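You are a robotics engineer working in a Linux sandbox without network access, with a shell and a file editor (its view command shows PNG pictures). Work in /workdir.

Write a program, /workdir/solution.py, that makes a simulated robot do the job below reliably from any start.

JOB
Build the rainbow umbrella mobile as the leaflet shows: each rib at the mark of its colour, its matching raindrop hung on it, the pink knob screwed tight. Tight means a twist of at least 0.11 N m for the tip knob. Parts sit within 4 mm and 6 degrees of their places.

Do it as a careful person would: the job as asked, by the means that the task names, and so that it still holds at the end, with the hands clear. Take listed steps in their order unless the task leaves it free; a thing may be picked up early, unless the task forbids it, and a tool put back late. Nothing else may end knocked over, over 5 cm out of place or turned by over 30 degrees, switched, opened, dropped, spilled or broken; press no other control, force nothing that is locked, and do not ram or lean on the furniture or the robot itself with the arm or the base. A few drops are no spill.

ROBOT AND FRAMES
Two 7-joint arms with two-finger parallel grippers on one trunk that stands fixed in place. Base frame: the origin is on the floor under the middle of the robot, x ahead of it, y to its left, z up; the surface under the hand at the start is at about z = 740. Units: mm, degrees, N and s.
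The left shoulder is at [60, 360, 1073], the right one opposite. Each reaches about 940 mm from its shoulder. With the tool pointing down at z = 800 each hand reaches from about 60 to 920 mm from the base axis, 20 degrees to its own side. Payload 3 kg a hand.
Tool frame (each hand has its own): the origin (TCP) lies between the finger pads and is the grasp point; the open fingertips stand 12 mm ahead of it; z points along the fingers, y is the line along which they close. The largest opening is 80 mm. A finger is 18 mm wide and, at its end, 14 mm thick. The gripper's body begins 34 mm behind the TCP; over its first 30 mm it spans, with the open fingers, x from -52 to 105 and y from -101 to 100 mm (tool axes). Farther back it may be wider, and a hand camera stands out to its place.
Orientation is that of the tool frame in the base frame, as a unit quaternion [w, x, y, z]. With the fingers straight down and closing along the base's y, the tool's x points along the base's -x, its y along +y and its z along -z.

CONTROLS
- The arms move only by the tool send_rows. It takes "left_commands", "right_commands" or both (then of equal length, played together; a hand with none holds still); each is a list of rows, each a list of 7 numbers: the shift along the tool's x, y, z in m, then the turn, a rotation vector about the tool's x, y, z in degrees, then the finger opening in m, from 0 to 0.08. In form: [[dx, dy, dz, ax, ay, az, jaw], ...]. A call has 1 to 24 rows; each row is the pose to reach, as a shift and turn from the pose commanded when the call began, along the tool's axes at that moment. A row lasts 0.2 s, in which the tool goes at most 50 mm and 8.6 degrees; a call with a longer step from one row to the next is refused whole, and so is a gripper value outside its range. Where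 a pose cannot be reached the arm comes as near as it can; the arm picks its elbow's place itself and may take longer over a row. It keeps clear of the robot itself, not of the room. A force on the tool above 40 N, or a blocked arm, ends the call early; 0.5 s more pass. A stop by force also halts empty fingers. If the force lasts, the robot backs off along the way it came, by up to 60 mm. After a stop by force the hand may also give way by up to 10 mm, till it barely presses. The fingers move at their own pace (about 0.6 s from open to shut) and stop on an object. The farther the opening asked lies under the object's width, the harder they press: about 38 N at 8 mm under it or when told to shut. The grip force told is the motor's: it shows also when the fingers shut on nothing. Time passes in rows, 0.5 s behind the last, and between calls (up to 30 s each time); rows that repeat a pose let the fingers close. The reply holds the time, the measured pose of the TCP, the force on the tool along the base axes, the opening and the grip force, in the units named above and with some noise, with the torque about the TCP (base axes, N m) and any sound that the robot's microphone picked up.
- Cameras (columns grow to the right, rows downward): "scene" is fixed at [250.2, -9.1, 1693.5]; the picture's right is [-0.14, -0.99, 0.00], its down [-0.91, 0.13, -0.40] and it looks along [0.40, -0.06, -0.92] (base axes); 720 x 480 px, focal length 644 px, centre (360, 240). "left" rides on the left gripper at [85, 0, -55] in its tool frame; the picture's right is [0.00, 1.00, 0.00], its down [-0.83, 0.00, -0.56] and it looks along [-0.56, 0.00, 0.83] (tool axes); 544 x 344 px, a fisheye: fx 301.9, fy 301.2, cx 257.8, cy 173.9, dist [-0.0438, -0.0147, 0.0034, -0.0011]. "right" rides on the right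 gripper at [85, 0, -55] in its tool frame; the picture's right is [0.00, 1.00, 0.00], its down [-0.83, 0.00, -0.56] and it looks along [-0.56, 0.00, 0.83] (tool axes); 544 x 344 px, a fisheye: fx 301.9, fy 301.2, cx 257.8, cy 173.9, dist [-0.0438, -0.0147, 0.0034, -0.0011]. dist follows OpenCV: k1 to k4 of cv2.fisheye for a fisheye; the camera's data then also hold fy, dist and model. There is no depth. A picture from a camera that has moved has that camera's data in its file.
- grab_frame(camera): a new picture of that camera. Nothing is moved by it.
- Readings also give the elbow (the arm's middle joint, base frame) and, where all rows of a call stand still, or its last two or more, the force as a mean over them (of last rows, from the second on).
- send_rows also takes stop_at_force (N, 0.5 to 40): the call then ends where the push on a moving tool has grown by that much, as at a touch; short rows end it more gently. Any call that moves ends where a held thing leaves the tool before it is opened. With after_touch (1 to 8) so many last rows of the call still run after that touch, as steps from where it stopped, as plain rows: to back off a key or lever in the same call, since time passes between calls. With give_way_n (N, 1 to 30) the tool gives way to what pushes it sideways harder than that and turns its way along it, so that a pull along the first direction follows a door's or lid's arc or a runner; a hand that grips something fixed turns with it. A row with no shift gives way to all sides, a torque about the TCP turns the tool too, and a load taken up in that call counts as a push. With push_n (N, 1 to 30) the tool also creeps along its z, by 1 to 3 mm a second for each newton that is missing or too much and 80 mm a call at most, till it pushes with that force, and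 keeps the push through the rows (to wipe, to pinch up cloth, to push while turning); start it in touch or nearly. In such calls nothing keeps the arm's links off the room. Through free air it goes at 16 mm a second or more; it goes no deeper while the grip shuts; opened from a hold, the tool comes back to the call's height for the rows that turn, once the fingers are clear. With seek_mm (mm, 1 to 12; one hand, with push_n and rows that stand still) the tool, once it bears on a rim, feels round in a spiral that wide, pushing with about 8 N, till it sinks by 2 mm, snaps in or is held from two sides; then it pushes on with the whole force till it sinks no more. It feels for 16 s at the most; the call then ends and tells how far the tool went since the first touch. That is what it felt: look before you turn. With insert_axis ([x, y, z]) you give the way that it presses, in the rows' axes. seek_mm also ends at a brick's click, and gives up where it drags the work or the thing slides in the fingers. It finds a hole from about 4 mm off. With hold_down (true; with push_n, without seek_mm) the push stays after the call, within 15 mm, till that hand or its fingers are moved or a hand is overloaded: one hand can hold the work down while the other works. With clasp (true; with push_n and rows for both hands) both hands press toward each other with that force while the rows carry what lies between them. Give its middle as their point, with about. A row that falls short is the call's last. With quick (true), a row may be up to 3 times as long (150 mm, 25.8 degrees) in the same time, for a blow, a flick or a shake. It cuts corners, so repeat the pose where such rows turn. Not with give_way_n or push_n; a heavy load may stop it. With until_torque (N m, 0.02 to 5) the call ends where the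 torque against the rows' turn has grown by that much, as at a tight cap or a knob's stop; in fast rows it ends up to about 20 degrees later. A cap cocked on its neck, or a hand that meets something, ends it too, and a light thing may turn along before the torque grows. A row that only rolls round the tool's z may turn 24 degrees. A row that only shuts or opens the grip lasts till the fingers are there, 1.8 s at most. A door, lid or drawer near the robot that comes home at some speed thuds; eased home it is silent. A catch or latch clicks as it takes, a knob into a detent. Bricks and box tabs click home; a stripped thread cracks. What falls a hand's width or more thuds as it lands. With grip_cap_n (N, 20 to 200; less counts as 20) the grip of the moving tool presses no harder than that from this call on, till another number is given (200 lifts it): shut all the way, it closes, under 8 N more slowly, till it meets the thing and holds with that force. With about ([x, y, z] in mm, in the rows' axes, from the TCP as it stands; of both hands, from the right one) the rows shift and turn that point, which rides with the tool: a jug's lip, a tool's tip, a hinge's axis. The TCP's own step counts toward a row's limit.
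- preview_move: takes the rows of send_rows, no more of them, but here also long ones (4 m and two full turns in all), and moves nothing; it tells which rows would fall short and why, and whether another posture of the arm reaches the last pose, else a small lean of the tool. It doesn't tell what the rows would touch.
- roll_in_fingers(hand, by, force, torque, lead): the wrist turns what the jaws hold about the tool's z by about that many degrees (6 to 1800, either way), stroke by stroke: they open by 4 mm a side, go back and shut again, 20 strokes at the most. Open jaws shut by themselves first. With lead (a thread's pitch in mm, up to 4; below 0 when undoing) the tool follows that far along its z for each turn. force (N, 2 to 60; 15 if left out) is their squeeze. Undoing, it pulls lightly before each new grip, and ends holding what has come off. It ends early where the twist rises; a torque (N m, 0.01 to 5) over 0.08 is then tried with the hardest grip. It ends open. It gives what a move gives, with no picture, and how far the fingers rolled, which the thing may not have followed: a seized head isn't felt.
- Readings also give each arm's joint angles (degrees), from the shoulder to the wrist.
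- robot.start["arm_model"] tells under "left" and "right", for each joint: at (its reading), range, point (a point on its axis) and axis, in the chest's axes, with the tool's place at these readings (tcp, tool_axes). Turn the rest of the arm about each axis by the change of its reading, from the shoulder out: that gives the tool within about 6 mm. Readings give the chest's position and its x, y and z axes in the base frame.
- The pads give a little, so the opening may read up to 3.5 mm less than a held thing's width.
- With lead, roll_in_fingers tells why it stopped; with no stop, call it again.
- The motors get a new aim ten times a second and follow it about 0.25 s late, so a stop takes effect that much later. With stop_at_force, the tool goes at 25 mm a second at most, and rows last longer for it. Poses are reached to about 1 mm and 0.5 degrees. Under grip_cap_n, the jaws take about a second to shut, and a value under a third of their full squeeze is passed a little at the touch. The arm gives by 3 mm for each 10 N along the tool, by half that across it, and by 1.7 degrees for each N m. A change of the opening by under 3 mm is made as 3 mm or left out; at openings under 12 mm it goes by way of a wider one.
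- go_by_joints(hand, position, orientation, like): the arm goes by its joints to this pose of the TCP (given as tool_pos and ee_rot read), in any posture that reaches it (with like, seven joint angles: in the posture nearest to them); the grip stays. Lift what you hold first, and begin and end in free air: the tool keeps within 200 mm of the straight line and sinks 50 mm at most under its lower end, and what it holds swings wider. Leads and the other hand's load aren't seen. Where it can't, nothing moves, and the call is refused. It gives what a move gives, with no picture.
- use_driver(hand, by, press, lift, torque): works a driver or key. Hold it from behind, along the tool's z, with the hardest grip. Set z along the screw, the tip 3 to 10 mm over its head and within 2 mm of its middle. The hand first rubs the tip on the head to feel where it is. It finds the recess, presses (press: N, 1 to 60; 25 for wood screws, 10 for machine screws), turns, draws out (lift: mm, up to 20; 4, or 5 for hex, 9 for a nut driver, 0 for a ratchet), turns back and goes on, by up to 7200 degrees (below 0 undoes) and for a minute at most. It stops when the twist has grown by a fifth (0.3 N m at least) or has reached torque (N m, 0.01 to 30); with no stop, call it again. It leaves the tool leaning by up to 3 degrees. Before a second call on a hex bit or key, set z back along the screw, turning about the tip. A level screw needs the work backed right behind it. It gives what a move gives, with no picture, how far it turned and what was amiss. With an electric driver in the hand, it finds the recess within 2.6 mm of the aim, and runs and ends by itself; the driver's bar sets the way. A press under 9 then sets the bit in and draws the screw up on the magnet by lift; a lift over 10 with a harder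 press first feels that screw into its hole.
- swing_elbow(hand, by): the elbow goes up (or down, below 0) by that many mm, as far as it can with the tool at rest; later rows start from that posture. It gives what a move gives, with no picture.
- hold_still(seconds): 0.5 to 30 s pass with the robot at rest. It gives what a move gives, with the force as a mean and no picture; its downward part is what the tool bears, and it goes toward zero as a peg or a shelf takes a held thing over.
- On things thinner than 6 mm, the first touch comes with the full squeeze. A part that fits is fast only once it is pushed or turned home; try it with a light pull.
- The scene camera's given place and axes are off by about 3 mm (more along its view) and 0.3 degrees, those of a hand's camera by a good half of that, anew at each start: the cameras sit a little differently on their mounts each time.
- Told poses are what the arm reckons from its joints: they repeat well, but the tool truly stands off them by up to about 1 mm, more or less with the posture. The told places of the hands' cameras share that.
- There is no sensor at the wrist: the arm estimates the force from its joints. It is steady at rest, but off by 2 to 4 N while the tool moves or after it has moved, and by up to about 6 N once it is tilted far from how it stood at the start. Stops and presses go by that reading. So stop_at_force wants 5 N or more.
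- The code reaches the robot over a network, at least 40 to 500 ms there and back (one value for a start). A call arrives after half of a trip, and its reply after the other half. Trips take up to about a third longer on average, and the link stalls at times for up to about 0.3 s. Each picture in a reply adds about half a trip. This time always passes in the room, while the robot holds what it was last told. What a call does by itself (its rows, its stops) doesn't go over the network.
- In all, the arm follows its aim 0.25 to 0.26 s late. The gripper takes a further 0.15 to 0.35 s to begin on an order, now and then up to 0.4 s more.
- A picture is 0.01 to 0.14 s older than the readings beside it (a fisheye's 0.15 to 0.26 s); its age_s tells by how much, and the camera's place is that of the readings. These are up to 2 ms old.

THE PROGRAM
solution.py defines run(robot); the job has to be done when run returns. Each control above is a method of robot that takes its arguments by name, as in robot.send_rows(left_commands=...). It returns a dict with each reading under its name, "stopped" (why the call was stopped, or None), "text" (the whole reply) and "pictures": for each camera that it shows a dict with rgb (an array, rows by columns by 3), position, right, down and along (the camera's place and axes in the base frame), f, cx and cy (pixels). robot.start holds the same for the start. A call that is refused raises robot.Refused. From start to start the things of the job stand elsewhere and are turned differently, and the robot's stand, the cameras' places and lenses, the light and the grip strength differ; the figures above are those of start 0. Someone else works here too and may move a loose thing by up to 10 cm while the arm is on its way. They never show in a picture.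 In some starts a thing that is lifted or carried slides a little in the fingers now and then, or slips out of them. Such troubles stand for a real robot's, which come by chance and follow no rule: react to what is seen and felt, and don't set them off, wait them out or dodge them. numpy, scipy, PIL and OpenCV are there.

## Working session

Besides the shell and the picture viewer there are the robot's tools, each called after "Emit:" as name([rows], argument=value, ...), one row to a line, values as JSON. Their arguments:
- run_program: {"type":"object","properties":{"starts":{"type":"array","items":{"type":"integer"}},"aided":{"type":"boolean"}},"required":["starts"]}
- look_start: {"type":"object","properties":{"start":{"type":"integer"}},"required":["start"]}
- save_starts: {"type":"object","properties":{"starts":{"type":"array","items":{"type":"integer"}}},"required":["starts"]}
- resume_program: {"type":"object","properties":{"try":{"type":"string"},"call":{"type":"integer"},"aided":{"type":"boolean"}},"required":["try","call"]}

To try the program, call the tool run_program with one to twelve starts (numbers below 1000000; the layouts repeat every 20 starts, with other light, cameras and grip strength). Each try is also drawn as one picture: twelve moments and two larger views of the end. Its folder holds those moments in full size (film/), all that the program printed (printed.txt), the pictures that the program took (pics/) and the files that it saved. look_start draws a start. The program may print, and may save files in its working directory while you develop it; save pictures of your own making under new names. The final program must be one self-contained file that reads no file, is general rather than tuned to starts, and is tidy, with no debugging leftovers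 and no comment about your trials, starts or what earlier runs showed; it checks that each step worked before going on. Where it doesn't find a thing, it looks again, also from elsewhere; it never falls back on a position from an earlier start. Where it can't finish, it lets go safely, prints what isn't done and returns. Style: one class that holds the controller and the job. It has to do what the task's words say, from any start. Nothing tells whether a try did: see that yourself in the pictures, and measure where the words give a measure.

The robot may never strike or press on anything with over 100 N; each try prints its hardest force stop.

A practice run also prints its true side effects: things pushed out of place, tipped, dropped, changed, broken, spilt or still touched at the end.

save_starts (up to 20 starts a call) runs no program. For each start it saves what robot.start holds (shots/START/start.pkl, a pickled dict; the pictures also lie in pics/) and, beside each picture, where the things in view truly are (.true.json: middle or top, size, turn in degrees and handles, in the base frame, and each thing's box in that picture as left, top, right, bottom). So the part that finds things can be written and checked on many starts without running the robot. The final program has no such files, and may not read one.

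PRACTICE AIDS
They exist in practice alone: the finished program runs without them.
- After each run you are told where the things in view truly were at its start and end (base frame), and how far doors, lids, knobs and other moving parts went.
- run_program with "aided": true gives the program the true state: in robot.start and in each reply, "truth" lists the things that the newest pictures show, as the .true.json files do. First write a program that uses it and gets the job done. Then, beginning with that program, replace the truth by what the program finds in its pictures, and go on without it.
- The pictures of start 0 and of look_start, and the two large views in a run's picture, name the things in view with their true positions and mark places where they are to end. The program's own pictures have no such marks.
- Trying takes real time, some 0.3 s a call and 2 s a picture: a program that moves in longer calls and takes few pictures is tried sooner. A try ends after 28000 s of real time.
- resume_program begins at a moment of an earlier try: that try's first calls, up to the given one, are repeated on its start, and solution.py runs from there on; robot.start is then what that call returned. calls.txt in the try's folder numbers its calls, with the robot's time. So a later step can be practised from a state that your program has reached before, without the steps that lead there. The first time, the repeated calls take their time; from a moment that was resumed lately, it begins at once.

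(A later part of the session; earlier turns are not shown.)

```bash
cd /workdir; sed -n 420,800p src/3_job.py
```

```text
            guesses = [item["pose"], *tumbled_guesses(views, item, twins, self.area)]
            slack, reaches = [4, 4, 4, 6, 6, 6], (8, 5, 3, 2, 2)
        else:
            guesses = {"ring": ring_guesses, "knob": knob_guesses}[name](views, self.area)
            if name in self.lost and len(self.mounted) > 1:
                guesses.append(self.pose("stand") @ shift(z={"ring": RING_SEAT, "knob": STUD_TOP - 4.0}[name]))
        matches = [(*self.match(views, names, slack, guess, reaches=reaches), guess[2, 3]) for guess in guesses]
        pose, share, found, height = max(matches, key=lambda match: match[1] * match[2] * (match[1] > least))
        if share > least and found > 30:
            self.set_pose(name, resting(item, pose) if kind_of(name) in FLAT else upright(pose, height))
        return share > least and found > 30

    def overview(self):
        """Pictures of the whole table from both hands, from other places each time."""
        views, aside = [], shift(*[(0, 0), (45, -50), (-40, 45)][self.overviews % 3])
        self.overviews += 1
        for hand, y in (("left", 110.0), ("right", -230.0)):
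            self.park(OTHER[hand])
            own = []
            for x, tilt in ((540.0, 0.0), (620.0, 28.0)):
                self.travel(hand, aside @ shift(x, y, 1060.0) @ turn(y=tilt) @ DOWN, 80.0)
                own.append(self.look(hand))
            if hand not in self.mount:
                self.calibrate(hand, own)
            views += own
        return views

    def views_round(self, place):
        """Pictures of a place from several sides."""
        hand = min(HANDS, key=lambda hand: (hand in self.held, norm(spot(place)[:2] - SHOULDER[hand])))
        self.park(OTHER[hand])
        views = []
        for angle in (-120.0, -40.0, 40.0, 120.0):
            pose = shift(*spot(place)[:2], 965.0) @ turn(z=self.wrist(hand, place) + angle) @ shift(x=-40.0) @ DOWN
            if self.strain(hand, pose) < 1.0:
                self.travel(hand, self.over(hand, pose), 80.0)
                views.append(self.look(hand))
        return views

    def search(self, name):
        """Looks for a lost thing round its last place, then all over the table."""
        def find_near(least):
            views = self.views_round(self.pose(name))
            return views and self.find(views, name, least)

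        if name in self.lost:
            self.racked.discard(name)
            if not (find_near(0.55) or self.find(self.overview(), name, 0.35) and find_near(0.45)):
                raise Trouble(f"the {name} was not found")
            self.lost.remove(name)

    def see_stand(self, view):
        """Makes sure of the stand's pose, last by its hub alone, as the ribs have play."""
        self.set_pose("stand", upright(self.pose("stand"), HUB_TOP))
        if not (self.locate([view], "stand", [3, 3, 0.3, 0.1, 0.1, 2], 0.5, reaches=(9, 6, 4, 2.5, 2))
                or self.find([view], "stand", 0.35)):
            raise Trouble("the stand is not to be seen", "stand")
        pose, share, found = self.match([view], ["stand"], [1, 1, 0.3, 0.1, 0.1, 1], reaches=(3, 2, 2))
        if share > 0.6 and found > 20:
            self.set_pose("stand", pose)

    def see_rib(self, view, name):
        """Finds how a mounted rib sits in its slot; under the knob it can only give sideways."""
        guess = slot_pose(self.pose("stand"), self.things[name]["tone"]) @ turn(y=SAG)
        slack = [1, 1, 0.1, 2, 0.15, 2] if "knob" in self.mounted else [1, 1, 1, 2, 3, 2]
        if not self.locate([view], name, slack, 0.5, guess=guess, reaches=(12, 8, 5, 3, 2, 2)):
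            raise Trouble(f"the {name} is not to be seen in its slot", name)

    def survey(self, _):
        views = self.overview()
        for kind in FLAT:
            if not self.find_rack(views, kind):
                raise Trouble(f"the {kind}s were not found")
        x, left, right = self.pose("rib rack")[0, 3], self.pose("rib rack")[1, 3], self.pose("raindrop rack")[1, 3]
        self.area = ((GRID > (x - 200.0, right - 290.0)) & (GRID < (x + 280.0, left + 200.0))).all(2)
        for name in ("stand", "ring", "knob"):
            if not self.find(views, name):
                raise Trouble(f"the {name} was not found")
        y = (left + right) / 2 - 2.0
        reached = [SHOULDER[hand][0] + np.sqrt(farthest ** 2 - (y - SHOULDER[hand][1]) ** 2)
                   for hand, farthest in (("left", 726.0), ("right", 595.0))]
        self.site = shift(min(x - 50.0, *reached), y, HUB_TOP)
        self.vacated["right"] = shift(z=12.0) @ self.free_place("ring") @ DOWN

    # -------------------------------------------------------------- picking up and setting down

    def astray(self, name):
        return kind_of(name) in FLAT and name not in self.racked

    def grips(self, name):
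        if self.astray(name):
            return [plumb(grip, self.pose(name)) for grip in GRIPS[kind_of(name)] + SPARE_GRIPS[kind_of(name)]]
        if name != "stand":
            return GRIPS[kind_of(name)]
        if "knob" in self.mounted:
            return round_grips(KNOB_SEAT + 16.0, 25.0)
        if len(self.mounted) > 1:
            return round_grips((KNOB_SEAT if "ring" in self.mounted else RING_SEAT) + 14.0, 5.0)
        return round_grips(48.0, 14.0)

    def access(self, hands, grip, tool, points):
        """For each of the hands that gets at this pose of the tool, how well it does."""
        if tool[2, 3] < TABLE + 12.4 or self.overreach(tool) > 100.0:
            return {}
        hands = [hand for hand in hands
                 if self.strain(hand, tool) < 1.0 and apart(tool, self.rest(OTHER[hand])) > 220.0]
        gap = 10.0 * bool(hands)
        for pose in (shift(z=4.0 * by_edge(grip.tool)) @ tool,
                     *(shift(z=height) @ tool @ shift(z=-50.0) for height in (30.0, 60.0, 90.0, 120.0))):
            if gap > 1.5:
                gap = min(gap, room(pose, grip.width + grip.spare, points))
        merit = gap - min(self.overreach(tool), 20.0) - 0.05 * self.overreach(tool) - 1.5 * lean(tool)
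        return {hand: merit - self.strain(hand, tool) for hand in hands if gap > 1.5}

    def best_grip(self, name, hands=HANDS, goal=None, worst=LAY):
        """The merit, the rank and the hand of the grip that suits best, also at `goal`; None if there is none."""
        grips, points, options = self.grips(name), self.surroundings(name), []
        for rank, grip in enumerate(grips):
            tool = self.pose(name) @ grip.tool
            merits = self.access(hands if grip.use <= worst else [], grip, tool, points)
            for hand in merits if goal is None else self.access(merits, grip, goal @ grip.tool, points):
                fitter = FITTER.get(kind_of(name), hand)
                cost = 70.0 * grip.use or 1.5 * lean(grip.tool) * (lean(grip.tool) > 10.0)
                cost += 40.0 * (hand != {FIT: fitter, PASS: OTHER[fitter], LAY: "right"}[grip.use])
                cost += 40.0 * abs(grip.tool[1, 1]) * by_edge(grip.tool) + 25.0 * self.tried[name, rank, hand]
                cost += 0.002 * abs(self.yaw(hand, tool) - self.yaw(hand, self.tool(hand)))
                options.append((merits[hand] - cost, rank, hand))
        return max(options, default=None)

    def would_do(self, moved, pose, test):
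        """Whether a thing would stand free at another pose, and `test()` hold."""
        before = self.pose(moved)
        self.set_pose(moved, shift(z=6.0) @ pose)
        free = KDTree(self.surroundings(moved)).query(self.skin(self.body(moved)))[0].min() > 5.5
        self.set_pose(moved, pose)
        result = free and test()
        self.set_pose(moved, before)
        return result

    def move_aside(self, name, test):
        """Moves the stand away from a part, between the racks, if there is a place at which `test()` holds."""
        stand, middle = self.pose("stand"), shift(self.pose("rib rack")[0, 3], self.site[1, 3], HUB_TOP)
        places = [shift(x, y) @ middle @ turn(z=bearing(stand[:3, 0]))
                  for x in (-130, -85, -40, 0, 45) for y in (-50, 0, 45, 85)]
        for place in sorted(places, key=lambda place: apart(place, stand)):
            if apart(place, self.pose(name)) > apart(stand, self.pose(name)) + 20.0 \
                    and all(self.best_grip("stand", [hand], place) for hand in HANDS) \
                    and self.would_do("stand", place, test):
                self.move_stand(place)
                raise Trouble(f"the stand was in the way of the {name}", name)

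    def best_drag(self, name):
        """The hand, its pose and the shift that get a fallen part clear of what hems it in; None if there is no way."""
        if not self.astray(name) or abs(self.pose(name)[2, 1]) < 0.9:
            return None
        skin, points = self.skin([name]), self.surroundings(name)
        beside = KDTree(points[abs(points[:, 2] - skin[:, 2].min() - 18.0) < 15.0, :2])
        steps = []
        for step in (carry(turn(z=angle), (length, 0, 0)) for angle in range(0, 360, 30) for length in (30, 55, 80)):
            gaps = [beside.query(skin[:, :2] + part * step[:2])[0].min() for part in np.linspace(0, 1, 9)]
            if gaps[-1] > max(gaps[0] + 10.0, 24.0) and min(gaps) > min(gaps[0] - 1.5, 7.0):
                steps.append((0.2 * norm(step) - min(gaps[-1], 35.0), tuple(step)))
        above = shift(*carry(self.pose(name), MIDDLE[kind_of(name)]) + (0, 0, 14.5))
        starts = [(merit, hand, angle) for angle in range(0, 360, 30)
                  for hand, merit in self.access(HANDS, SHUT, above @ turn(z=angle) @ DOWN, points).items()]
        for _, step in sorted(steps):
            for _, hand, angle in sorted(starts, reverse=True)[:6]:
                tool = above @ turn(z=angle) @ DOWN
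                if all(self.access([hand], SHUT, shift(*np.multiply(part, step)) @ tool, points) for part in (1, 0.5)):
                    return hand, tool, shift(*step)
        return None

    def drag(self, name, hand, tool, motion):
        """Presses on a fallen part with shut fingers and draws it into the open."""
        self.park(OTHER[hand])
        self.travel(hand, shift(z=10.0) @ tool, 0.0, **GENTLY)
        self.move(hand, shift(z=-8.0) @ tool, speed=8.0, stop_at_force=6.0)
        self.move(hand, motion @ self.tool(hand), speed=22.0, push_n=6.0)
        self.set_pose(name, motion @ self.pose(name))
        self.rise(hand, 20.0)
        raise Trouble(f"the {name} had to be drawn into the open", name)

    def make_way(self, name):
        """Does the first thing that helps to get at a part, after which the step has to begin anew."""
        self.move_aside(name, lambda: self.best_grip(name, worst=PASS))
        self.move_aside(name, lambda: self.best_grip(name))
        way = self.best_drag(name)
        if way:
            self.drag(name, *way)
        self.move_aside(name, lambda: self.best_drag(name))

    def lay_out(self, hand):
        """Lays a part that can't be used as it is held flat on a rack or beside it, so that it can be taken better."""
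        name, grip = self.held[hand]
        tool = self.vacated[hand] @ turn(x=0.0 if by_edge(grip) else 15.0)
        skin = carry(tool @ inv(grip), self.things[name]["shape"]["skin"])
        flat = levelled(tool @ inv(grip), spot(tool @ TIPS) if by_edge(grip) else skin[skin[:, 2].argmin()])
        skin = np.vstack([carry(flat, self.things[name]["shape"]["skin"]), carry(tool, (0, 0, 12))])
        foot = shift(*((skin.min(0) + skin.max(0)) / 2)[:2], skin[:, 2].min())
        places = [spot(self.pose(kind + " rack")) + (x, y, 2.5 - RACK_HEIGHT * (y != 0))
                  for y in (0, -130) for kind in FLAT for x in (0, -55, 55)]
        options = []
        for motion in (shift(*place) @ turn(z=angle) @ inv(foot) for place in places for angle in range(0, 360, 30)):
            choice = self.access([hand], self.grip[hand], motion @ tool, self.surroundings(name)) \
                and self.would_do(name, motion @ flat, lambda: self.best_grip(name, worst=PASS))
            if choice:
                options.append((choice[0], shift(z=-2.0) @ motion @ tool))
        if not options:
            self.set_down(hand, self.vacated[hand])
            raise Blocked(f"there is no room to lay out the {name}", name)
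        self.set_down(hand, max(options, key=lambda option: option[0])[1])
        raise Trouble(f"the {name} had to be laid out", name)

    def see_before_grip(self, view, name):
        """Finds a thing from close by; tells whether it is where it was thought to be."""
        before, seen = self.pose(name), True
        if name == "stand":
            self.see_stand(view)
        elif name in ("ring", "knob"):
            seen = self.locate([view], name, [3, 3, 0.3, 0.1, 0.1, 0.1]) or self.find([view], name)
        elif name in self.racked:
            row = [name] + sorted(key for key in self.racked - {name} if kind_of(key) == kind_of(name))
            pose, share, _ = self.match([view], row, [2, 2, 0.1, 0.1, 0.1, 0.5], reaches=(12, 8, 4, 2.5, 2))
            if share > 0.5:
                for key in row:
                    self.set_pose(key, pose @ inv(before) @ self.pose(key))
            seen = self.locate([view], name, [0.5, 0.5, 0.3, 1, 1, 1], reaches=(3, 2, 2))
        else:
            seen = self.locate([view], name, [0.7, 0.7, 0.7, 0.5, 0.5, 0.5], 0.45, reaches=(10, 6, 4, 2, 2))
        if not seen:
            raise Trouble(f"the {name} is not to be seen", name)
        return apart(before, self.pose(name)) < 8.0

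    def shut_on(self, hand, name, grip):
        self.set_fingers(hand, 0.0)
        if abs(self.width(hand) - grip.width) > 2.5 + 0.03 * grip.width:
            raise Trouble(f"the {name} is not between the fingers", name)
        self.grip[hand] = grip
        self.hold(hand, name)

    def take(self, name, hands, goal):
        """Looks at a thing from close by and grips it; gives the hand."""
        astray = self.astray(name)
        for _ in range(3):
            choice = self.best_grip(name, hands, goal)
            if choice is None:
                if name != "stand":
                    self.make_way(name)
                raise Blocked(f"there is no way to take the {name}", name)
            _, rank, hand = choice
            grip = self.grips(name)[rank]
            self.park(OTHER[hand])
            self.tried[name, rank, hand] += astray
            self.travel(hand, self.pose(name) @ grip.tool @ shift(z=-50.0), grip.width + grip.spare,
                        **(GENTLY if astray else {}))
            if self.see_before_grip(self.look(hand), name):
                break
        else:
            raise Trouble(f"the {name} does not stay put")
        tool = self.pose(name) @ grip.tool
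        if by_edge(grip.tool):
            self.move(hand, tool @ shift(z=-8.0), **GENTLY)
            self.move(hand, tool @ shift(z=8.0), speed=8.0, stop_at_force=7.0)
        elif not self.move(hand, tool, **GENTLY):
            raise Trouble(f"the fingers met something at the {name}", name)
        self.shut_on(hand, name, grip)
        if name != "stand":
            self.vacated[hand] = self.tool(hand)
        if kind_of(name) in FLAT:
            self.racked.discard(name)
            self.rise(hand, 25.0)
        return hand

    def hand_over(self, hand):
        """Passes a flat part to the other hand, both leaning alike; gives that hand."""
        (name, own), other = self.held[hand], OTHER[hand]
        pose, axis = shift(*spot(self.site)[:2], 1040.0), own[:3, 2]
        pose[:3, :3] = Rotation.align_vectors([(0, -SIDE[hand], 0), (0, 0, -1)],
                                              unit(np.array([axis + (0, 0, 1), axis - (0, 0, 1)])))[0].as_matrix()
        self.travel(hand, pose @ shift(*-spot(own)) @ own)
        grip = min(GRIPS[kind_of(name)], key=lambda grip: lean(grip.tool) - 5.0 * grip.tool[:3, 0] @ axis
                   + self.strain(other, self.pose(name) @ grip.tool))
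        self.travel(other, self.pose(name) @ grip.tool @ shift(z=-50.0), 26.0)
        if not self.locate([self.look(other)], name, [2, 2, 2, 3, 3, 3], 0.4, reaches=(20, 12, 8, 5, 3, 2)):
            raise Trouble(f"the {name} is not to be made out in the fingers")
        self.hold(hand, name)
        self.go(other, self.pose(name) @ grip.tool, **GENTLY)
        self.shut_on(other, name, grip)
        self.release(hand, self.width(hand) + 14.0)
        self.rise(hand, 60.0)
        return other

    def pick(self, name, hands=HANDS, goal=None):
        """Gets a thing into a hand, held as it is needed; gives that hand."""
        self.search(name)
        hand, unsure = self.holder(name), self.astray(name)
        if hand and name in ("ring", "knob"):
            self.set_down(hand, self.vacated[hand])
        hand = self.holder(name) or self.take(name, hands, goal)
        self.park(OTHER[hand])
        if self.grip[hand].use == LAY:
            self.lay_out(hand)
        if self.grip[hand].use == PASS:
            hand = self.hand_over(hand)
        if unsure:
            self.gauge(hand)
        return hand

    def set_down(self, hand, tool):
        """Lowers the held part till it stands, with the tool at about this pose, and lets go."""
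        name = self.held[hand][0]
        self.travel(hand, self.over(hand, tool))
        self.move(hand, shift(z=-1.0) @ tool, **GENTLY)
        self.release(hand, self.width(hand) + 14.0)
        if name in ("ring", "knob"):
            self.set_pose(name, upright(self.pose(name), TABLE))

    def free_place(self, name):
        """A place for a round part beyond the raindrops' rack, away from the other one."""
        other = self.pose("ring" if name == "knob" else "knob")
        places = [shift(x, -125.0, -RACK_HEIGHT) @ upright(self.pose("raindrop rack"), TABLE + RACK_HEIGHT)
                  for x in (-60.0, 60.0)]
        return max(places, key=lambda place: min(apart(place, other), 100.0))

    def move_stand(self, goal):
        """Carries the stand just above the table."""
        hand = self.pick("stand", [hand for hand in HANDS if hand not in self.held], goal)
        self.go(hand, shift(z=7.0) @ self.tool(hand), speed=25.0)
        self.move(hand, self.tool_for(hand, shift(z=7.0) @ goal), speed=25.0, stop_at_force=10.0)
        self.go(hand, shift(z=-7.5) @ self.tool(hand), speed=15.0)
        self.release(hand, self.width(hand) + 24.0)
        self.rise(hand, 60.0)
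        self.see_stand(self.look(hand))

    def stand_error(self):
        """The turn that the stand lacks for the left wrist to reach all slots; None if it stands well."""
        stand = self.pose("stand")
        error = (self.wrist("left", self.site) - bearing(stand[:3, 0])) % SECTOR - SECTOR / 2
        error *= len(self.mounted) < 8
        return None if apart(stand, self.site) < 18.0 and abs(error) < 9.0 else error

    def set_stand(self, _=None):
        self.search("stand")
        for _ in range(3):
            if self.stand_error() is None:
                return
            self.move_stand(self.site @ turn(z=bearing(self.pose("stand")[:3, 0]) + self.stand_error()))
        raise Trouble("the stand does not get to its place")

    def pick_for_stand(self, name):
        """Gets a part into a hand and the stand back to its place; gives the hand."""
        if name in self.racked:
            self.set_stand()
        hand = self.pick(name)
        self.set_stand()
        self.park(OTHER[hand])
        return hand

    def face(self, hand, place):
        """Turns the stand, where need be, so that the hand can bring its part to `place()` on it."""
        stand, tool = self.pose("stand"), self.tool_for(hand, place())
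        for steps in (0, 1, -1, 2, -2, 3, -3) * (hand != FITTER[kind_of(self.held[hand][0])]):
            goal = stand @ turn(z=steps * SECTOR)
            if self.strain(hand, goal @ inv(stand) @ tool) < 0.93:
                if steps:
                    self.move_stand(goal)
                    self.park(OTHER[hand])
                return

    def clear_site(self, name):
        """Sets the ring or the knob aside where it would end under the ribs or in the stand's way."""
        start = spot(self.pose("stand"))
        way = [shift(*(start + part * (spot(self.site) - start))) for part in np.linspace(0, 1, 9)]
        if self.holder(name) or apart(self.pose(name), self.site) < ELBOW_ROOM \
                or min(apart(self.pose(name), pose) for pose in way) < 92.0:
            hand = self.pick(name, ["right"])
            self.set_down(hand, shift(*spot(self.free_place(name))[:2], self.vacated[hand][2, 3])
                          @ turn(z=90.0) @ DOWN)

    # -------------------------------------------------------------- what is in the hand
```

```bash
cd /workdir; sed -n 800,1125p src/3_job.py
```

```text
    def check_grip(self, hand, view, play):
        """Tells whether the held part sits in the fingers as it did, a flat one to within `play`."""
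        name, tool = self.held[hand][0], self.tool(hand)
        if name in ("ring", "knob"):
            item = {**self.things[name], "shape": hole_shape() if name == "ring" else SHAPES[name]}
            motion, share, _ = fit([view], [item], [4, 1, 0.2, 0.2, 6 if name == "knob" else 0.2, 0.1],
                                   reaches=(12, 8, 4, 2, 2), frame=tool)
            step = untwist(inv(tool) @ motion @ tool)
            return share > 0.3 and abs(step[0]) < (5.5 if name == "ring" else 3.0) and abs(step[4]) < 5.0
        step = far_end_shift(view, self.things[name])
        return step is not None and norm(step) < play and abs(self.width(hand) - self.squeezed[hand]) < 0.5

    def trim_grip(self, hand, view):
        """Corrects where a flat part is thought to sit in the fingers by its far end."""
        name = self.held[hand][0]
        step = far_end_shift(view, self.things[name]) if kind_of(name) in FLAT else None
        if step is not None:
            self.set_pose(name, shift(*step) @ self.pose(name))
            self.hold(hand, name)

    def gauge(self, hand):
        """Shows a flat part that has slid in the fingers to the other hand's camera."""
        name, other, side = self.held[hand][0], OTHER[hand], SIDE[hand]
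        station = shift(self.site[0, 3], self.site[1, 3] + 120.0 * side, 1020.0)
        self.park(other)
        self.travel(hand, station @ DOWN)
        self.travel(other, station @ shift(-15.0, -165.0 * side, 75.0) @ turn(z=90.0 * side) @ turn(y=-34) @ DOWN)
        view, tool = self.look(other), self.tool(hand)
        self.park(other)
        matches = [self.match([view], [name], [8, 0.8, 8, 0.3, 15, 0.3], tool @ turn(y=angle) @ inv(self.held[hand][1]),
                              frame=tool, reaches=(12, 8, 5, 3, 2)) for angle in range(-40, 41, 10)]
        pose, share, _ = max(matches, key=lambda match: match[2])
        if share < 0.55:
            raise Trouble(f"the {name} is not to be made out in the fingers")
        self.set_pose(name, pose)
        self.hold(hand, name)
        self.trim_grip(hand, self.look(hand))

    def bring(self, hand, way, rib=None):
        """Brings the held part down along the poses `way()`, which move with the stand or a rib."""
        name = self.held[hand][0]
        for play in (1.4, 1.6, 2.0, 2.5):
            self.travel(hand, self.over(hand, self.tool_for(hand, way()[0])))
            high = self.look(hand)
            self.see_stand(high)
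            if self.stand_error() is not None:
                raise Trouble("the stand has been moved")
            if self.check_grip(hand, high, play + 1.0):
                if rib:
                    self.see_rib(high, rib)
                self.go(hand, *(self.tool_for(hand, pose) for pose in way()))
                low = self.look(hand)
                if rib:
                    self.see_rib(low, rib)
                else:
                    self.see_stand(low)
                if self.check_grip(hand, low, play):
                    self.trim_grip(hand, low)
                    return
            if name in ("ring", "knob"):
                break
            self.gauge(hand)
        raise Trouble(f"the {name} slid in the fingers")

    def insert(self, hand, seat, depth):
        """Lowers the held part `depth` into its seat, feeling its way on a rim; tells whether it is in."""
        name, enough = self.held[hand][0], seat[2, 3] + depth / 2
        self.settle(hand, shift(z=depth + 5.0) @ seat)
        self.slide(hand, shift(z=-2.0) @ seat, speed=6.0, stop_at_force=7.0)
        if self.pose(name)[2, 3] > enough:
            self.send(hand, [self.tool(hand)] * 4, push_n=10.0, seek_mm=4.0,
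                      insert_axis=(-self.tool(hand)[2, :3]).tolist())
        return self.pose(name)[2, 3] <= enough

    def is_fast(self, hand):
        """Tries the held part with a light pull."""
        before = self.tool(hand)
        fast = not self.move(hand, shift(z=9.0) @ before, speed=6.0, stop_at_force=6.0)
        if fast:
            self.go(hand, before, speed=6.0)
        return fast

    # -------------------------------------------------------------- the leaflet's steps

    def between_ribs(self, hand, height):
        """The tool over the hub, with its camera looking between two ribs."""
        stand = upright(self.pose("stand"), HUB_TOP + height)
        return stand @ turn(z=round((self.wrist(hand, stand) - bearing(stand[:3, 0])) / SECTOR) * SECTOR) @ DOWN

    def on_axis(self, hand, height):
        """The pose for a held round part over the hub."""
        tool = self.between_ribs(hand, height)
        return upright(tool, tool[2, 3]) @ turn(z=-bearing(self.held[hand][1][:3, 0]))

    def mount_rib(self, name):
        def slot():
            return slot_pose(self.pose("stand"), self.things[name]["tone"])

        hand = self.pick_for_stand(name)
        self.face(hand, slot)
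        self.bring(hand, lambda: [slot() @ shift(12.0, 7.0, 40.0)])
        if not self.insert(hand, slot(), TAB_DEPTH):
            raise Trouble(f"the {name} did not go in")
        self.release(hand, 16.0)
        self.rise(hand, 60.0)
        self.go(hand, self.tool(hand) @ shift(y=-45.0))
        view = self.look(hand)
        self.see_stand(view)
        self.see_rib(view, name)
        self.mounted.append(name)

    def on_stud(self, name):
        """Whether the ring or the knob is on the stud already, as after a step that was cut short."""
        self.search(name)
        return not self.holder(name) and apart(self.pose(name), self.pose("stand")) < 4.0

    def put_ring(self, name):
        if not self.on_stud(name):
            hand = self.pick_for_stand(name)
            self.bring(hand, lambda: [self.on_axis(hand, STUD_TOP + 25.0)])
            if not self.insert(hand, self.on_axis(hand, RING_SEAT), STUD_TOP - RING_SEAT):
                raise Trouble("the ring did not go over the stud")
            self.release(hand, 50.0)
            self.rise(hand, 50.0)
            view = self.look(hand)
            self.see_stand(view)
            if not self.locate([view], name, [1, 1, 1, 2, 2, 0.1], 0.2, guess=self.pose("stand") @ shift(z=RING_SEAT)):
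                raise Trouble("the ring does not lie on the ribs", name)
        self.mounted.append(name)

    def start_knob(self, name):
        if not self.on_stud(name):
            hand = self.pick_for_stand(name)
            self.bring(hand, lambda: [self.on_axis(hand, STUD_TOP + 25.0)])
            if not (self.insert(hand, self.on_axis(hand, STUD_TOP - 3.0), 3.0) or self.is_fast(hand)):
                raise Trouble("the knob did not take on the stud")
            del self.held[hand]
            self.call("roll_in_fingers", hand=hand, by=360, force=15.0, lead=PITCH)
            self.see_knob(hand)
        self.mounted.append(name)

    def see_knob(self, hand):
        """Lets go of the knob and looks at it; gives how far the stand has turned along."""
        before, height = self.pose("stand"), self.pose("knob")[2, 3] - HUB_TOP
        self.set_fingers(hand, 42.0)
        self.rise(hand, 45.0)
        self.roll(hand, SIDE[hand] * (self.readings[hand + "_joint angles"][6] - WRIST_MIDDLE))
        self.straighten(hand)
        self.go(hand, self.between_ribs(hand, KNOB_SEAT + 62.0))
        view = self.look(hand)
        self.see_stand(view)
        if not self.locate([view], "knob", [1, 1, 3, 0.5, 0.5, 0.1], 0.25, reaches=(10, 6, 4, 2, 2),
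                           guess=self.pose("stand") @ shift(z=height)):
            raise Trouble("the knob is not on the stud", "knob")
        return -untwist(inv(before) @ self.pose("stand"))[5]

    def tighten_knob(self, name):
        """Runs the knob home, then turns on till the whole stand turns along, which takes well over TIGHT."""
        hand, home = min(HANDS, key=lambda hand: apart(self.tool(hand), self.site)), False
        for _ in range(10):
            grip = self.between_ribs(hand, KNOB_SEAT + (16.5 if home else 18.0))
            if apart(self.tool(hand), grip) > 8.0:
                self.travel(hand, shift(z=45.0) @ grip)
            self.opening[hand] = 42.0
            self.go(hand, shift(z=45.0) @ grip)
            self.go(hand, grip, **GENTLY)
            if home:
                self.set_fingers(hand, 0.0)
                self.roll(hand, 60.0)
                if self.see_knob(hand) > 20.0 and self.pose(name)[2, 3] < HUB_TOP + KNOB_SEAT + 2.5:
                    return
                home = False
            else:
                reply = self.call("roll_in_fingers", hand=hand, by=720, force=15.0, torque=2 * TIGHT, lead=PITCH)
                home = abs(self.see_knob(hand)) > 15.0 or reply["stopped"]
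        raise Trouble("the knob does not get tight")

    def hook(self, hand, name, out, up, tilt=DROP_LEAN):
        """A pose for a raindrop by its notch, with the face outward that suits the wrist."""
        grip = self.held[hand][1] if hand in self.held else GRIPS["raindrop"][0].tool
        poses = [self.pose(rib_of(name)) @ NOTCH @ shift(out, 0.0, up) @ turn(y=tilt) @ turn(z=side)
                 for side in (-90, 90)]
        return min(poses, key=lambda pose: abs(self.yaw(hand, pose @ grip) - self.wrist(hand, self.pose("stand"))))

    def off_notch(self, name):
        return spot(inv(self.pose(rib_of(name)) @ NOTCH) @ self.pose(name))

    def askew(self, name):
        """The angle by which a hanging raindrop is not square to its rib's slot."""
        pose = inv(slot_pose(self.pose("stand"), self.things[name]["tone"])) @ self.pose(name)
        return min(norm(untwist(pose @ turn(z=side))[3:]) for side in (-90, 90))

    def thread(self, name):
        """Brings a raindrop's hole over the hook's tip and into the notch; gives the hand that holds it."""
        hand, rib = self.pick_for_stand(name), rib_of(name)
        self.face(hand, lambda: self.hook(hand, name, 24.0, 4.0))
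        self.bring(hand, lambda: [self.hook(hand, name, 32.0, 12.0, 0.0), self.hook(hand, name, 24.0, 4.0)], rib)
        self.settle(hand, self.hook(hand, name, 19.0, 3.8))
        way = [shift(*(spot(self.hook(hand, name, *point)) - spot(self.pose(name)))) @ self.tool(hand)
               for point in ((13.0, 3.8), (10.0, 7.5), (0.0, 7.0))]
        self.move(hand, *way, speed=7.0, stop_at_force=7.0)
        view = self.look(hand)
        matches = [self.match([view], [rib], [2, 0.5, 0.3, 0.2, 0.2, 0.5], self.pose(rib) @ shift(x=-pushed),
                              reaches=(8, 5, 3, 2)) for pushed in (0, 3, 6, 9, 12)]
        pose, share, _ = max(matches, key=lambda match: match[2])
        self.set_pose(rib, pose)
        if share < 0.35 or abs(self.off_notch(name)[0]) > 2.5:
            self.go(hand, shift(*self.pose(rib)[:3, 0] * 28.0) @ self.tool(hand), speed=12.0)
            raise Trouble(f"the {name} did not go over its hook")
        return hand

    def take_hanging(self, name):
        """Grips a raindrop on its hook, drawing its tip away from the rib; gives the hand that holds it."""
        hand, grip = FITTER["raindrop"], GRIPS["raindrop"][0].tool
        self.park(OTHER[hand])
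        self.travel(hand, self.hook(hand, name, 0.0, 0.0) @ grip @ shift(z=-40.0), 16.0)
        view = self.look(hand)
        self.see_stand(view)
        self.see_rib(view, rib_of(name))
        if not self.locate([view], name, [2, 2, 2, 5, 5, 5]):
            raise Trouble(f"the {name} does not hang on its rib", name)
        out = self.off_notch(name)[0]
        self.go(hand, self.hook(hand, name, out - 6.0, 10.0) @ grip, **GENTLY)
        self.set_fingers(hand, 12.0)
        self.move(hand, self.hook(hand, name, out, 0.0) @ grip, speed=12.0, stop_at_force=8.0)
        self.set_pose(name, self.tool(hand) @ inv(grip))
        self.shut_on(hand, name, GRIPS["raindrop"][0])
        self.slide(hand, self.hook(hand, name, 0.0, 3.0), speed=8.0, stop_at_force=7.0)
        return hand

    def hang_raindrop(self, name):
        self.search("stand")
        self.search(name)
        on_hook = not self.holder(name) and norm(self.off_notch(name)) < 7.0
        hand = self.take_hanging(name) if on_hook else self.thread(name)
        hanging = self.hook(hand, name, 0.0, 0.0)
        self.move(hand, self.tool_for(hand, self.hook(hand, name, *LET_GO)), speed=8.0, stop_at_force=7.0)
        self.release(hand, 12.0)
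        self.go(hand, shift(*self.pose(rib_of(name))[:3, :3] @ WAY_OFF) @ self.tool(hand), speed=8.0)
        self.opening[hand] = 22.0
        self.rise(hand, 25.0)
        if not self.locate([self.look(hand)], name, [2, 2, 2, 5, 5, 5], guess=upright(hanging, hanging[2, 3])):
            raise Trouble(f"the {name} does not hang on its rib", name)
        if self.askew(name) > ASKEW:
            raise Trouble(f"the {name} hangs askew")
        self.mounted.append(name)

    def inspect(self, _):
        """Looks the mobile over from all sides and hangs anew the raindrops that have been disturbed."""
        views = self.views_round(self.pose("stand"))
        self.see_stand(views[0])
        amiss = [name for name in RAINDROPS
                 if not self.locate(views, name, [2, 2, 2, 5, 5, 5], 0.5) or self.askew(name) > ASKEW + 1.0]
        if amiss:
            self.mounted = [name for name in self.mounted if name not in amiss]
            self.stage(self.hang_raindrop, list(amiss))
            raise Trouble(f"not in place: {', '.join(amiss)}")

    def leave(self, _):
        """Sets down what is still held and takes the hands away."""
        for hand in sorted(HANDS, key=lambda hand: hand in self.held):
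            if hand in self.held:
                self.set_down(hand, self.vacated[hand])
            self.park(hand)

    # -------------------------------------------------------------- the whole

    def recover(self):
        """Gets the hands clear after a step that did not work."""
        for hand in HANDS:
            if self.holder("stand") == hand:
                self.lost.add(self.held.pop(hand)[0])
            if self.over(hand, self.tool(hand))[2, 3] > self.tool(hand)[2, 3] + 3.0:
                if hand not in self.held:
                    self.set_fingers(hand, min(self.width(hand) + 8.0, 80.0))
                self.move(hand, self.tool(hand) @ shift(z=-30.0), speed=40.0)
                self.move(hand, self.over(hand, self.tool(hand)), speed=60.0)

    def attempt(self, step, name):
        """Does a step, anew where it goes wrong; tells whether it worked."""
        for _ in range(TRIES):
            try:
                if self.troubled:
                    self.recover()
                self.troubled = False
                step(name)
                return True
            except (Trouble, self.robot.Refused) as trouble:
                print(f"{name}: {trouble}")
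                self.troubled = True
                self.lost.update({getattr(trouble, "missing", None)} - {None})
                if isinstance(trouble, Blocked):
                    break
        return False

    def stage(self, step, names):
        """Does a step for each name, putting off those that can't be done yet; strikes out those done."""
        while names:
            for name in names:
                if self.attempt(step, name):
                    names.remove(name)
                    break
                if self.held:
                    return False
            else:
                return False
        return True

    def run(self):
        stages = [(self.survey, ["table"]), (self.clear_site, ["knob", "ring"]),
                  (self.set_stand, ["stand"]), (self.mount_rib, list(RIBS)),
                  (self.put_ring, ["ring"]), (self.start_knob, ["knob"]), (self.tighten_knob, ["knob"]),
                  (self.hang_raindrop, list(RAINDROPS)), (self.inspect, ["mobile"])]
        all(self.stage(step, names) for step, names in stages)
        self.attempt(self.leave, "hands")
        for step, names in stages:
            if names:
                print(f"not done: {step.__name__.replace('_', ' ')} ({', '.join(names)})")


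def run(robot):
    MobileBuilder(robot).run()
```

```bash
cd /workdir; cat dev/L; cat dev/S; cat dev/off.py; cat dev/xr.py; cat dev/hook.py; ls runs | tail -12; cat runs/040*/printed.txt | head -80
```

```text
#!/bin/bash
# L run from to [width]: log excerpt without fits
awk "/$2/,/$3/" /workdir/runs/$1/log.txt | grep -v "^   fit\|hardest press\|head pan[^|]*$" | sed "s/{'hand.*like': \[[^]]*\]}//; s/{'stop_at_force': \([0-9]*\).0}/f\1/; s/stopped in row [0-9]* ([a-z]* hand): //; s/ M [-0-9.]* / /; s/  */ /g" | cut -c1-${4:-150}
#!/bin/bash
# S run [from] [to]: only notable lines of a log, each with the line before
/workdir/dev/L $1 "${2:-=====}" "${3:-NEVER}" ${4:-130} | grep -v "picture\|go_b\|far end" | awk '/FOUND|TOOK|PRINT|=====|text|DROP|REFUSED|STOP the arm|STOP a force|STOP the held/ {if ($0 ~ /PRINT|DROP|text/ && prev!="") print prev; print; prev=""; next} {prev=$0}'
"""offline: state of a builder just before a recorded call, with the picture of that call"""
import pickle,sys,glob,re
import numpy as np
G={}
exec(''.join(open(f).read() for f in sorted(glob.glob('/workdir/src/*.py'))),G)
globals().update({k:v for k,v in G.items() if not k.startswith('__')})
np.set_printoptions(suppress=True,linewidth=200,precision=2)
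class Run:
    def __init__(s,run):
        s.rec=pickle.load(open(f'/workdir/runs/{run}/rec.pkl','rb')); s.st=pickle.load(open(f'/workdir/runs/{run}/states.pkl','rb'))
        s.log=open(f'/workdir/runs/{run}/log.txt').read().split('\n')
    def at(s,call):
        import copy
        class R:
            start=s.rec[0][2]; Refused=RuntimeError
            def grab_frame(r,camera): return s.rec[call][2]
        b=MobileBuilder(R()); d=copy.deepcopy(s.st[call-1]); vars(b).update(d); b.grip={h:Grip(*g) for h,g in b.grip.items()}
        for t in b.things.values(): t['shape']=SHAPES[t['shape']]
        for r in s.rec[:call]: b.readings.update(r[2])
        return b,b.look(s.rec[call][1]['camera'])

# continue one step from a moment of an earlier run; chosen by the clock of robot.start
CASES = {}
import glob as _gl, re as _re
def experiment(robot):
    for run, call, name in CASELIST:
        if same_moment(robot, run, call): break
    else: raise SystemExit('no case')
    b = restore(robot, run, call); b.tried = Counter()
    for hand in HANDS:
        if hand in b.held and b.width(hand) < 1.5: del b.held[hand]
    b.troubled = True; b.lost.add(name)
    step = {'rib': b.mount_rib, 'raindrop': b.hang_raindrop, 'ring': b.put_ring, 'knob': b.start_knob}[kind_of(name)]
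    print('RESULT', name, b.attempt(step, name))
    b.attempt(b.leave, 'hands')
P_SLIP = {}


# ================================================================== dev hook
import pickle as _pk, time as _tm, traceback as _tb, os as _os, sys as _sys
np.set_printoptions(suppress=True, linewidth=220, precision=2)
_LOG = []; _REC = []; _FITS = []; _STATES = {}; _B = []
_init0 = MobileBuilder.__init__
def _init(self, robot): _init0(self, robot); _B.append(self)
MobileBuilder.__init__ = _init
def _snap(b):
    import copy
    d = {k: copy.deepcopy(v) for k, v in vars(b).items() if k not in ('robot', 'readings', 'things')}
    d['things'] = {n: dict(t, shape=_name(t), pose=t['pose'].copy()) for n, t in b.things.items()}
    d['grip'] = {h: tuple(g) for h, g in b.grip.items()}
    return d
def restore(robot, run, call):
    'call: numbered as in that run\'s own log'
    b = MobileBuilder(robot); d = _pk.load(open(f'/workdir/runs/{run}/states.pkl', 'rb'))[call]
    vars(b).update(d); b.grip = {h: Grip(*g) for h, g in b.grip.items()}
    for t in b.things.values(): t['shape'] = SHAPES[t['shape']]
    rec = _pk.load(open(f'/workdir/runs/{run}/rec.pkl', 'rb'))
    for r in rec[:call + 1]: b.readings.update(r[2])
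    b.readings.update(robot.start)
    return b
def same_moment(robot, run, call):
    r = _pk.load(open(f'/workdir/runs/{run}/rec.pkl', 'rb'))[call]
    if r[0] != 'grab_frame': return abs(r[2]['clock'] - robot.start.get('clock', -9)) < 0.2
    c = r[1]['camera']; p = robot.start.get('pictures', {}).get(c)
    return p is not None and norm(np.subtract(p['position'], r[2]['pictures'][c]['position'])) < 0.3
def log(*a): _LOG.append(' '.join(str(x) for x in a))
def brief(p): return np.round([*spot(p), *Rotation.from_matrix(p[:3,:3]).as_euler('ZYX',degrees=True)],1)
class Spy:
    def __init__(s, robot, replay=None):
        s.r = robot; s.replay = replay or []; s.start = s.replay[0][2] if s.replay else robot.start; s.n = 0; s.h = 'left'
        _REC.append(('start', {}, s.start))
    def __getattr__(s, name):
        if name == 'Refused': return s.r.Refused
        def f(**kw):
            if _B: _STATES[s.n] = _snap(_B[-1])
            s.n += 1
            if s.n < len(s.replay):
                rep = s.replay[s.n][2]
                assert s.replay[s.n][0] == name, ('replay differs', s.n, name, s.replay[s.n][0])
            else:
                try: rep = getattr(s.r, name)(**kw)
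                except Exception as e:
                    log(f'#{s.n}', name, 'REFUSED', e); raise
            _REC.append((name, kw, rep))
            h = s.h = kw.get('hand') or ('left' if 'left_commands' in kw else 'right' if 'right_commands' in kw else s.h)
            o = {k: v for k, v in kw.items() if not k.endswith('_commands')}
            if name == 'grab_frame': log(f'#{s.n} picture', kw['camera'], *[l for l in rep['text'].split('\n') if l.startswith('heard')])
            elif h + '_tool_pos' in rep:
                log(f'#{s.n}', name[:4], h[0], len(kw.get(h + '_commands', [])), o or '', 'p', np.array(rep[h + '_tool_pos']), 'F', np.array(rep[h + '_ft_force']), 'M', rep[h + '_moment'][2], 'w', rep[h + '_grip_width'], 't', rep['clock'], 'STOP ' + str(rep['stopped'])[:90] if rep['stopped'] else '')
                extra = [l for l in rep['text'].split('\n') if not l.startswith(('left', 'right', 'clock', 'chest', 'stopped', 'stops so far'))]
                if extra: log('     text:', ' | '.join(extra)[:400])
            return rep
        return f
_fit0 = fit
def _name(it):
    for k, v in SHAPES.items():
        if it['shape'] is v: return k
    return 'pads'
def fit(views, items, slack, others=(), **kw):
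    r = _fit0(views, items, slack, others, **kw)
    fr = kw.get('frame'); fr = items[0]['pose'] if fr is None else fr
    log(f'   fit{len(_FITS)}', _name(items[0]), items[0]['tone'], f'x{len(items)} v{len(views)}', 'd', untwist(inv(fr) @ r[0] @ fr), 'share %.2f n %d' % r[1:3], 'at', brief(r[0] @ fr))
    _FITS.append(dict(views=list(views), items=[dict(i) for i in items], others=[dict(i) for i in others], slack=slack, kw=kw, out=r))
    return r
def _finish():
    open('log.txt', 'w').write('\n'.join(_LOG) + '\n')
    _pk.dump(_REC, open('rec.pkl', 'wb')); _pk.dump(_STATES, open('states.pkl', 'wb'))
    if _os.environ.get('KEEPFITS'): _pk.dump(_FITS, open('fits.pkl', 'wb'))
_run0 = globals().get('run')
RESUME = None
def run(robot):
    replay = None
    if RESUME: replay = _pk.load(open(f'/workdir/runs/{RESUME[0]}/rec.pkl', 'rb'))[:RESUME[1] + 1]
    try: (globals().get('experiment') or _run0)(Spy(robot, replay))
    except Exception: log(_tb.format_exc()); print(_tb.format_exc()[-500:])
    finally: _finish()

_print0 = print
def print(*a): log('PRINT', *a); _print0(*a)
_att0 = MobileBuilder.attempt
def _att(self, step, *a): log('=====', step.__name__, *a); return _att0(self, step, *a)
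MobileBuilder.attempt = _att
_fes0 = far_end_shift
def far_end_shift(view, item):
    r = _fes0(view, item); log('   far end', None if r is None else view['tool'][:3, :3].T @ r); return r
_ask0 = MobileBuilder.askew
def _ask(self, name): r = _ask0(self, name); log('ASKEW', name, round(r, 1), self.off_notch(name)); return r
MobileBuilder.askew = _ask
034_start614
034_start615
034_start616
034_start617
034_start618
034_start619
035_start610
036_start618
037_start610
038_start610
039_start610
040_start619
green raindrop: the stand was in the way of the green raindrop
green raindrop: the green raindrop had to be drawn into the open
green raindrop: the green raindrop had to be drawn into the open
green raindrop: the green raindrop had to be drawn into the open
green raindrop: the green raindrop had to be drawn into the open
green raindrop: the stand was in the way of the green raindrop
green raindrop: there is no way to take the stand
RESULT green raindrop False
```

```bash
cd /workdir; cat src/1_geometry.py
```

```text
"""Builds the rainbow umbrella mobile: ribs, crown ring, knob, raindrops.

Everything is found with the two hand cameras. Outline models of the parts are fitted to the
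edges in the pictures, first coarsely from above and then from close by before each grip and
each placing. Poses are 4 x 4 matrices; units are mm, degrees, N and s.
"""
from collections import Counter, namedtuple

import cv2
import numpy as np
from numpy.linalg import inv, norm
from scipy.optimize import linear_sum_assignment
from scipy.spatial import KDTree
from scipy.spatial.transform import Rotation


# ------------------------------------------------------------------ poses

def shift(x=0.0, y=0.0, z=0.0):
    pose = np.eye(4)
    pose[:3, 3] = x, y, z
    return pose


def turn(x=0.0, y=0.0, z=0.0):
    """The pose turned by the rotation vector x, y, z."""
    pose = np.eye(4)
    pose[:3, :3] = Rotation.from_rotvec([x, y, z], degrees=True).as_matrix()
    return pose


def twist(step):
    return shift(*step[:3]) @ turn(*step[3:])


def untwist(pose):
    return np.r_[pose[:3, 3], Rotation.from_matrix(pose[:3, :3]).as_rotvec(degrees=True)]


def carry(pose, points):
    return np.asarray(points, float) @ pose[:3, :3].T + pose[:3, 3]


def spot(pose):
    return pose[:3, 3]


def bearing(vector):
    return np.degrees(np.arctan2(vector[1], vector[0]))


def wrap(angle, middle=0.0):
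    return (angle - middle + 180.0) % 360.0 - 180.0 + middle


def lean(pose):
    """The angle between a pose's z and the vertical."""
    return np.degrees(np.arccos(np.clip(abs(pose[2, 2]), 0.0, 1.0)))


def unit(vectors):
    return vectors / np.maximum(norm(vectors, axis=-1, keepdims=True), 1e-9)


def least_turn(a, b):
    """The rotation vector that takes one direction to another."""
    axis = np.cross(a, b)
    return unit(axis) * np.degrees(np.arctan2(norm(axis), np.dot(a, b)))


def turned(pose, rotation, about):
    """The pose turned by a rotation vector about a point."""
    return shift(*about) @ turn(*rotation) @ shift(*-about) @ pose


def arc(x, z, radius, first, last, count):
    angles = np.radians(np.linspace(first, last, count))
    return [(x + radius * np.cos(a), z + radius * np.sin(a)) for a in angles]


DOWN = turn(y=180.0)        # fingers down, hand camera toward the robot


# ------------------------------------------------------------------ shapes
# A shape has edge samples (point, tangent, the normals of the two faces that meet there and
# the outward direction), solids that hide what lies behind them, and points on its skin.

def shape(edges=(), solids=(), skin=()):
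    return {"edges": np.array(edges, float).reshape(-1, 5, 3), "solids": list(solids),
            "skin": np.array(skin, float).reshape(-1, 3)}


def box(low, high):
    """A solid: its pose, its corners and no outline."""
    return np.eye(4), np.minimum(low, high), np.maximum(low, high), None


def prism(loops, half, pose=np.eye(4)):
    """A solid with an outline in x and z (four cells a mm) that reaches `half` along y."""
    low, high = np.min(loops[0], 0), np.max(loops[0], 0)
    cells = np.zeros(np.ceil((high - low)[::-1] * 4 + 1).astype(int), np.uint8)
    cv2.fillPoly(cells, [np.int32(np.round((np.array(p) - low) * 4)) for p in loops], 1)
    return pose, np.array([low[0], -half, low[1]]), np.array([high[0], half, high[1]]), cells


def cylinder(radius, bottom, top):
    return prism([arc(0, 0, radius, 0, 360, 33)], (top - bottom) / 2,
                 shift(z=(top + bottom) / 2) @ turn(x=90))


def along(a, b, step):
    """Points on a line, each in the middle of a piece about `step` long."""
    a, b = np.array(a, float), np.array(b, float)
    count = max(1, round(norm(b - a) / step))
    return [a + (b - a) * (k + 0.5) / count for k in range(count)]


def marking(a, b, outward, facing, step=1.5):
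    """Edge samples of a line that shows wherever it isn't hidden."""
    tangent, facing = unit(np.subtract(b, a)), np.array(facing, float)
    return [(p, tangent, facing, -facing, outward) for p in along(a, b, step)]


def plate(loops, half=2.0):
    """A flat part: an outline (counterclockwise) with holes (clockwise) in x and z."""
    edges, y = [], np.array([0.0, 1.0, 0.0])
    for loop in loops:
        corners = np.array([(x, 0.0, z) for x, z in loop])
        tangents = unit(np.roll(corners, -1, 0) - corners)
        walls = np.cross(y, tangents)
        for k, (a, b) in enumerate(zip(corners, np.roll(corners, -1, 0))):
            for p in along(a, b, 2.0):
                edges += [(p + side * half * y, tangents[k], walls[k], side * y, walls[k] + side * y)
                          for side in (-1, 1)]
            if walls[k] @ tangents[k - 1] > 0.05:
                edges += [(a + part * half * y, y, walls[k - 1], walls[k], walls[k - 1] + walls[k])
                          for part in (-0.45, -0.15, 0.15, 0.45)]
    skin = np.array([edge[0] for edge in edges])[::3]
    return shape(edges, [prism(loops, half)], skin)


def lathe(profile, solids, facets=48):
    """A round part: a profile (radius, height), counterclockwise, turned about z."""
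    edges, corners = [], np.array([(r, 0.0, z) for r, z in profile])
    tangents = unit(np.diff(corners, axis=0))
    walls = np.cross([0.0, 1.0, 0.0], tangents)
    before, after = turn(z=-180 / facets), turn(z=180 / facets)
    for k, wall in enumerate(walls):
        edges += [(p, tangents[k], carry(before, wall), carry(after, wall), wall)
                  for p in along(corners[k], corners[k + 1], 1.5)]
        if k:
            edges.append((corners[k], (0, 1, 0), walls[k - 1], wall, walls[k - 1] + wall))
    edges = np.concatenate([carry(turn(z=360 * k / facets), edges) for k in range(facets)])
    return shape(edges, solids, edges[::7, 0])


def hole_shape():
    """The crown ring's hole, which shows as a darker spot."""
    rim = marking((3.25, -0.5, RING_HEIGHT), (3.25, 0.5, RING_HEIGHT), (1, 0, 0), (0, 0, 1))
    return shape([carry(turn(z=angle), rim) for angle in range(0, 360, 20)])


def ring_shape():
    """The crown ring, from the middle of its bottom."""
    ring = lathe([(0, 0), (RING_RADIUS, 0), (RING_RADIUS, RING_HEIGHT), (0, RING_HEIGHT)],
                 [cylinder(RING_RADIUS - 0.2, 0, RING_HEIGHT - 0.1)])
    return {**ring, "edges": np.concatenate([ring["edges"], hole_shape()["edges"]])}


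def hub_shape():
    """The stand, from the middle of its hub's top; x points at the red mark."""
    up, edges, tones = (0, 0, 1), [], []
    inner, outer, half = SLOT_RADIUS - 6.6, SLOT_RADIUS + 6.6, 2.75
    slot = marking((inner, -1.5, 0), (inner, 1.5, 0), (-1, 0, 0), up, 1.0)
    mark = []
    for side in (-1, 1):
        slot += marking((inner + 1, side * half, 0), (outer - 1, side * half, 0), (0, side, 0), up)
        mark += list(carry(turn(z=side * 21.75), marking((30, 0, 0), (36, 0, 0), (0, side, 0), up)))
    for angle in (-19, -16, -13, -10, 10, 13, 16, 19):
        mark += list(carry(turn(z=angle), marking((28.7, -1, 0), (28.7, 1, 0), (-1, 0, 0), up, 2)))
    for k in range(7):
        edges += list(carry(turn(z=k * SECTOR), slot + mark))
        tones += [DARK] * len(slot) + [k] * len(mark)
    drums = [(65, -88, -80), (65, -80, -74), (38, -16, -0.5), (7, 0, POST_TOP), (2.5, POST_TOP, STUD_TOP)]
    skin = [(x, y, top) for radius, _, top in drums for x, y in arc(0, 0, radius, 0, 352.5, 48)]
    return {**shape(edges, [cylinder(*drum) for drum in drums[2:]], skin), "tones": np.array(tones)}


def pads_shape(opening):
    """The black finger pads in the tool frame."""
    edges, front = [], (1, 0, 0)
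    for side in (-1, 1):
        def y(depth):
            return side * (opening / 2 + depth)
        edges += marking((8.8, y(9.4), -3), (8.8, y(9.4), 9), (0, side, 0), front, 0.8)
        edges += marking((8.8, y(2), 10.45), (8.8, y(8), 10.45), (0, 0, 1), front, 0.8)
        edges += marking((-7, y(8.3), -4.3), (7, y(8.3), -4.3), (0, side, 0), (0, 0, -1), 1.2)
        edges += marking((-8.8, y(2), -4.3), (-8.8, y(7), -4.3), (-1, 0, 0), (0, 0, -1), 0.8)
    return shape(edges)


def hand_shape(opening):
    """The gripper with its camera, as boxes in the tool frame."""
    solids = [box((-27, -102, -130), (27, 102, -34)), box((-53, -22, -130), (0, 22, -42)),
              box((-56, -56, -260), (56, 56, -105))]
    for side in (-1, 1):
        gap = side * opening / 2
        solids += [box((-9.5, gap, -5), (9.5, gap + side * 14.5, 12.5)),
                   box((-10, gap + side * 7, -12), (10, gap + side * 20, -3)),
                   box((-11.5, gap + side * 10, -36), (11.5, gap + side * 26, -12))]
    return shape(solids=solids + [box((30, -19, -110), (106, 19, -38))])


def rack_shape(length, width):
    x, y = np.meshgrid(np.linspace(-length / 2, length / 2, 25), np.linspace(-width / 2, width / 2, 13))
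    return shape(solids=[box((-length / 2, -width / 2, -RACK_HEIGHT), (length / 2, width / 2, 0))],
                 skin=np.stack([x, y, 0 * x], -1))


COLOURS = ("red", "orange", "yellow", "green", "teal", "blue", "purple")   # round the hub
HUES = np.array([1.0, 25.0, 48.0, 117.0, 178.0, 222.0, 268.0, 338.0])      # these and pink
PINK, DARK = 7, 8

TABLE = 740.0
RACK_HEIGHT = 17.0
HUB_TOP = TABLE + 88.0
POST_TOP, RING_SEAT, KNOB_SEAT, STUD_TOP = 57.0, 58.0, 70.0, 79.0      # over the hub
SLOT_RADIUS = 21.0
SECTOR = 360.0 / 7
TAB_DEPTH = 14.0
RING_RADIUS, RING_HEIGHT = 18.5, 12.0

# A rib: from the middle of its tab's root, x toward the hook. A raindrop: from its hole.
RIB_OUTLINE = [(-12, 0), (-6, 0), (-6, -12.6), (-4.6, -TAB_DEPTH), (4.6, -TAB_DEPTH), (6, -12.6), (6, 0),
               (15.4, 0), (18.5, 3.7), (23.2, 6.7), (30, 8.1), (37.3, 7.2), (43, 4.3), (46.4, 0), (49.3, 0),
               (52, 3.4), (57.4, 5.1), (63, 3.9), (66.8, 0), (91.9, 0), (93, 3), (89, 8.4), (86.4, 8.5),
               (85.4, 5), (75.8, 5), (73.4, 13), (70.2, 19.7), (65.2, 26.6), (60.1, 32), (49.9, 39.9),
               (39.6, 45.6), (29.4, 49.9), (19.2, 53), (9, 55.4), (-1.3, 57.1), (-12, 58)]
DROP_OUTLINE = arc(0, -27, 18, 166, 374, 19) + arc(0, 35.5, 2.7, 14, 166, 4)
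SHAPES = {
    "rib": plate([RIB_OUTLINE]),
    "raindrop": plate([DROP_OUTLINE, arc(0, 0, 7.3, 360, 20, 18)]),
    "ring": ring_shape(),
    "knob": lathe([(0, 0), (12.9, 0), (12.9, 12.9), (12, 16.4), (9.1, 20.3), (4.8, 23), (0, 24)],
                  [cylinder(12.7, 0, 13), cylinder(8, 13, 20)]),
    "stand": hub_shape(),
    "rib rack": rack_shape(234, 124),
    "raindrop rack": rack_shape(213, 114),
}
# Where the parts stand in their racks, from the middle of the rack's top.
RACK_PLACES = {
    "rib": [shift(35 * k, -42.5, 0) @ turn(z=90) for k in range(-3, 4)],
    "raindrop": [shift(32 * k, 32 if k % 2 else -32, 30) @ turn(z=-90) for k in range(-3, 4)],
}
```

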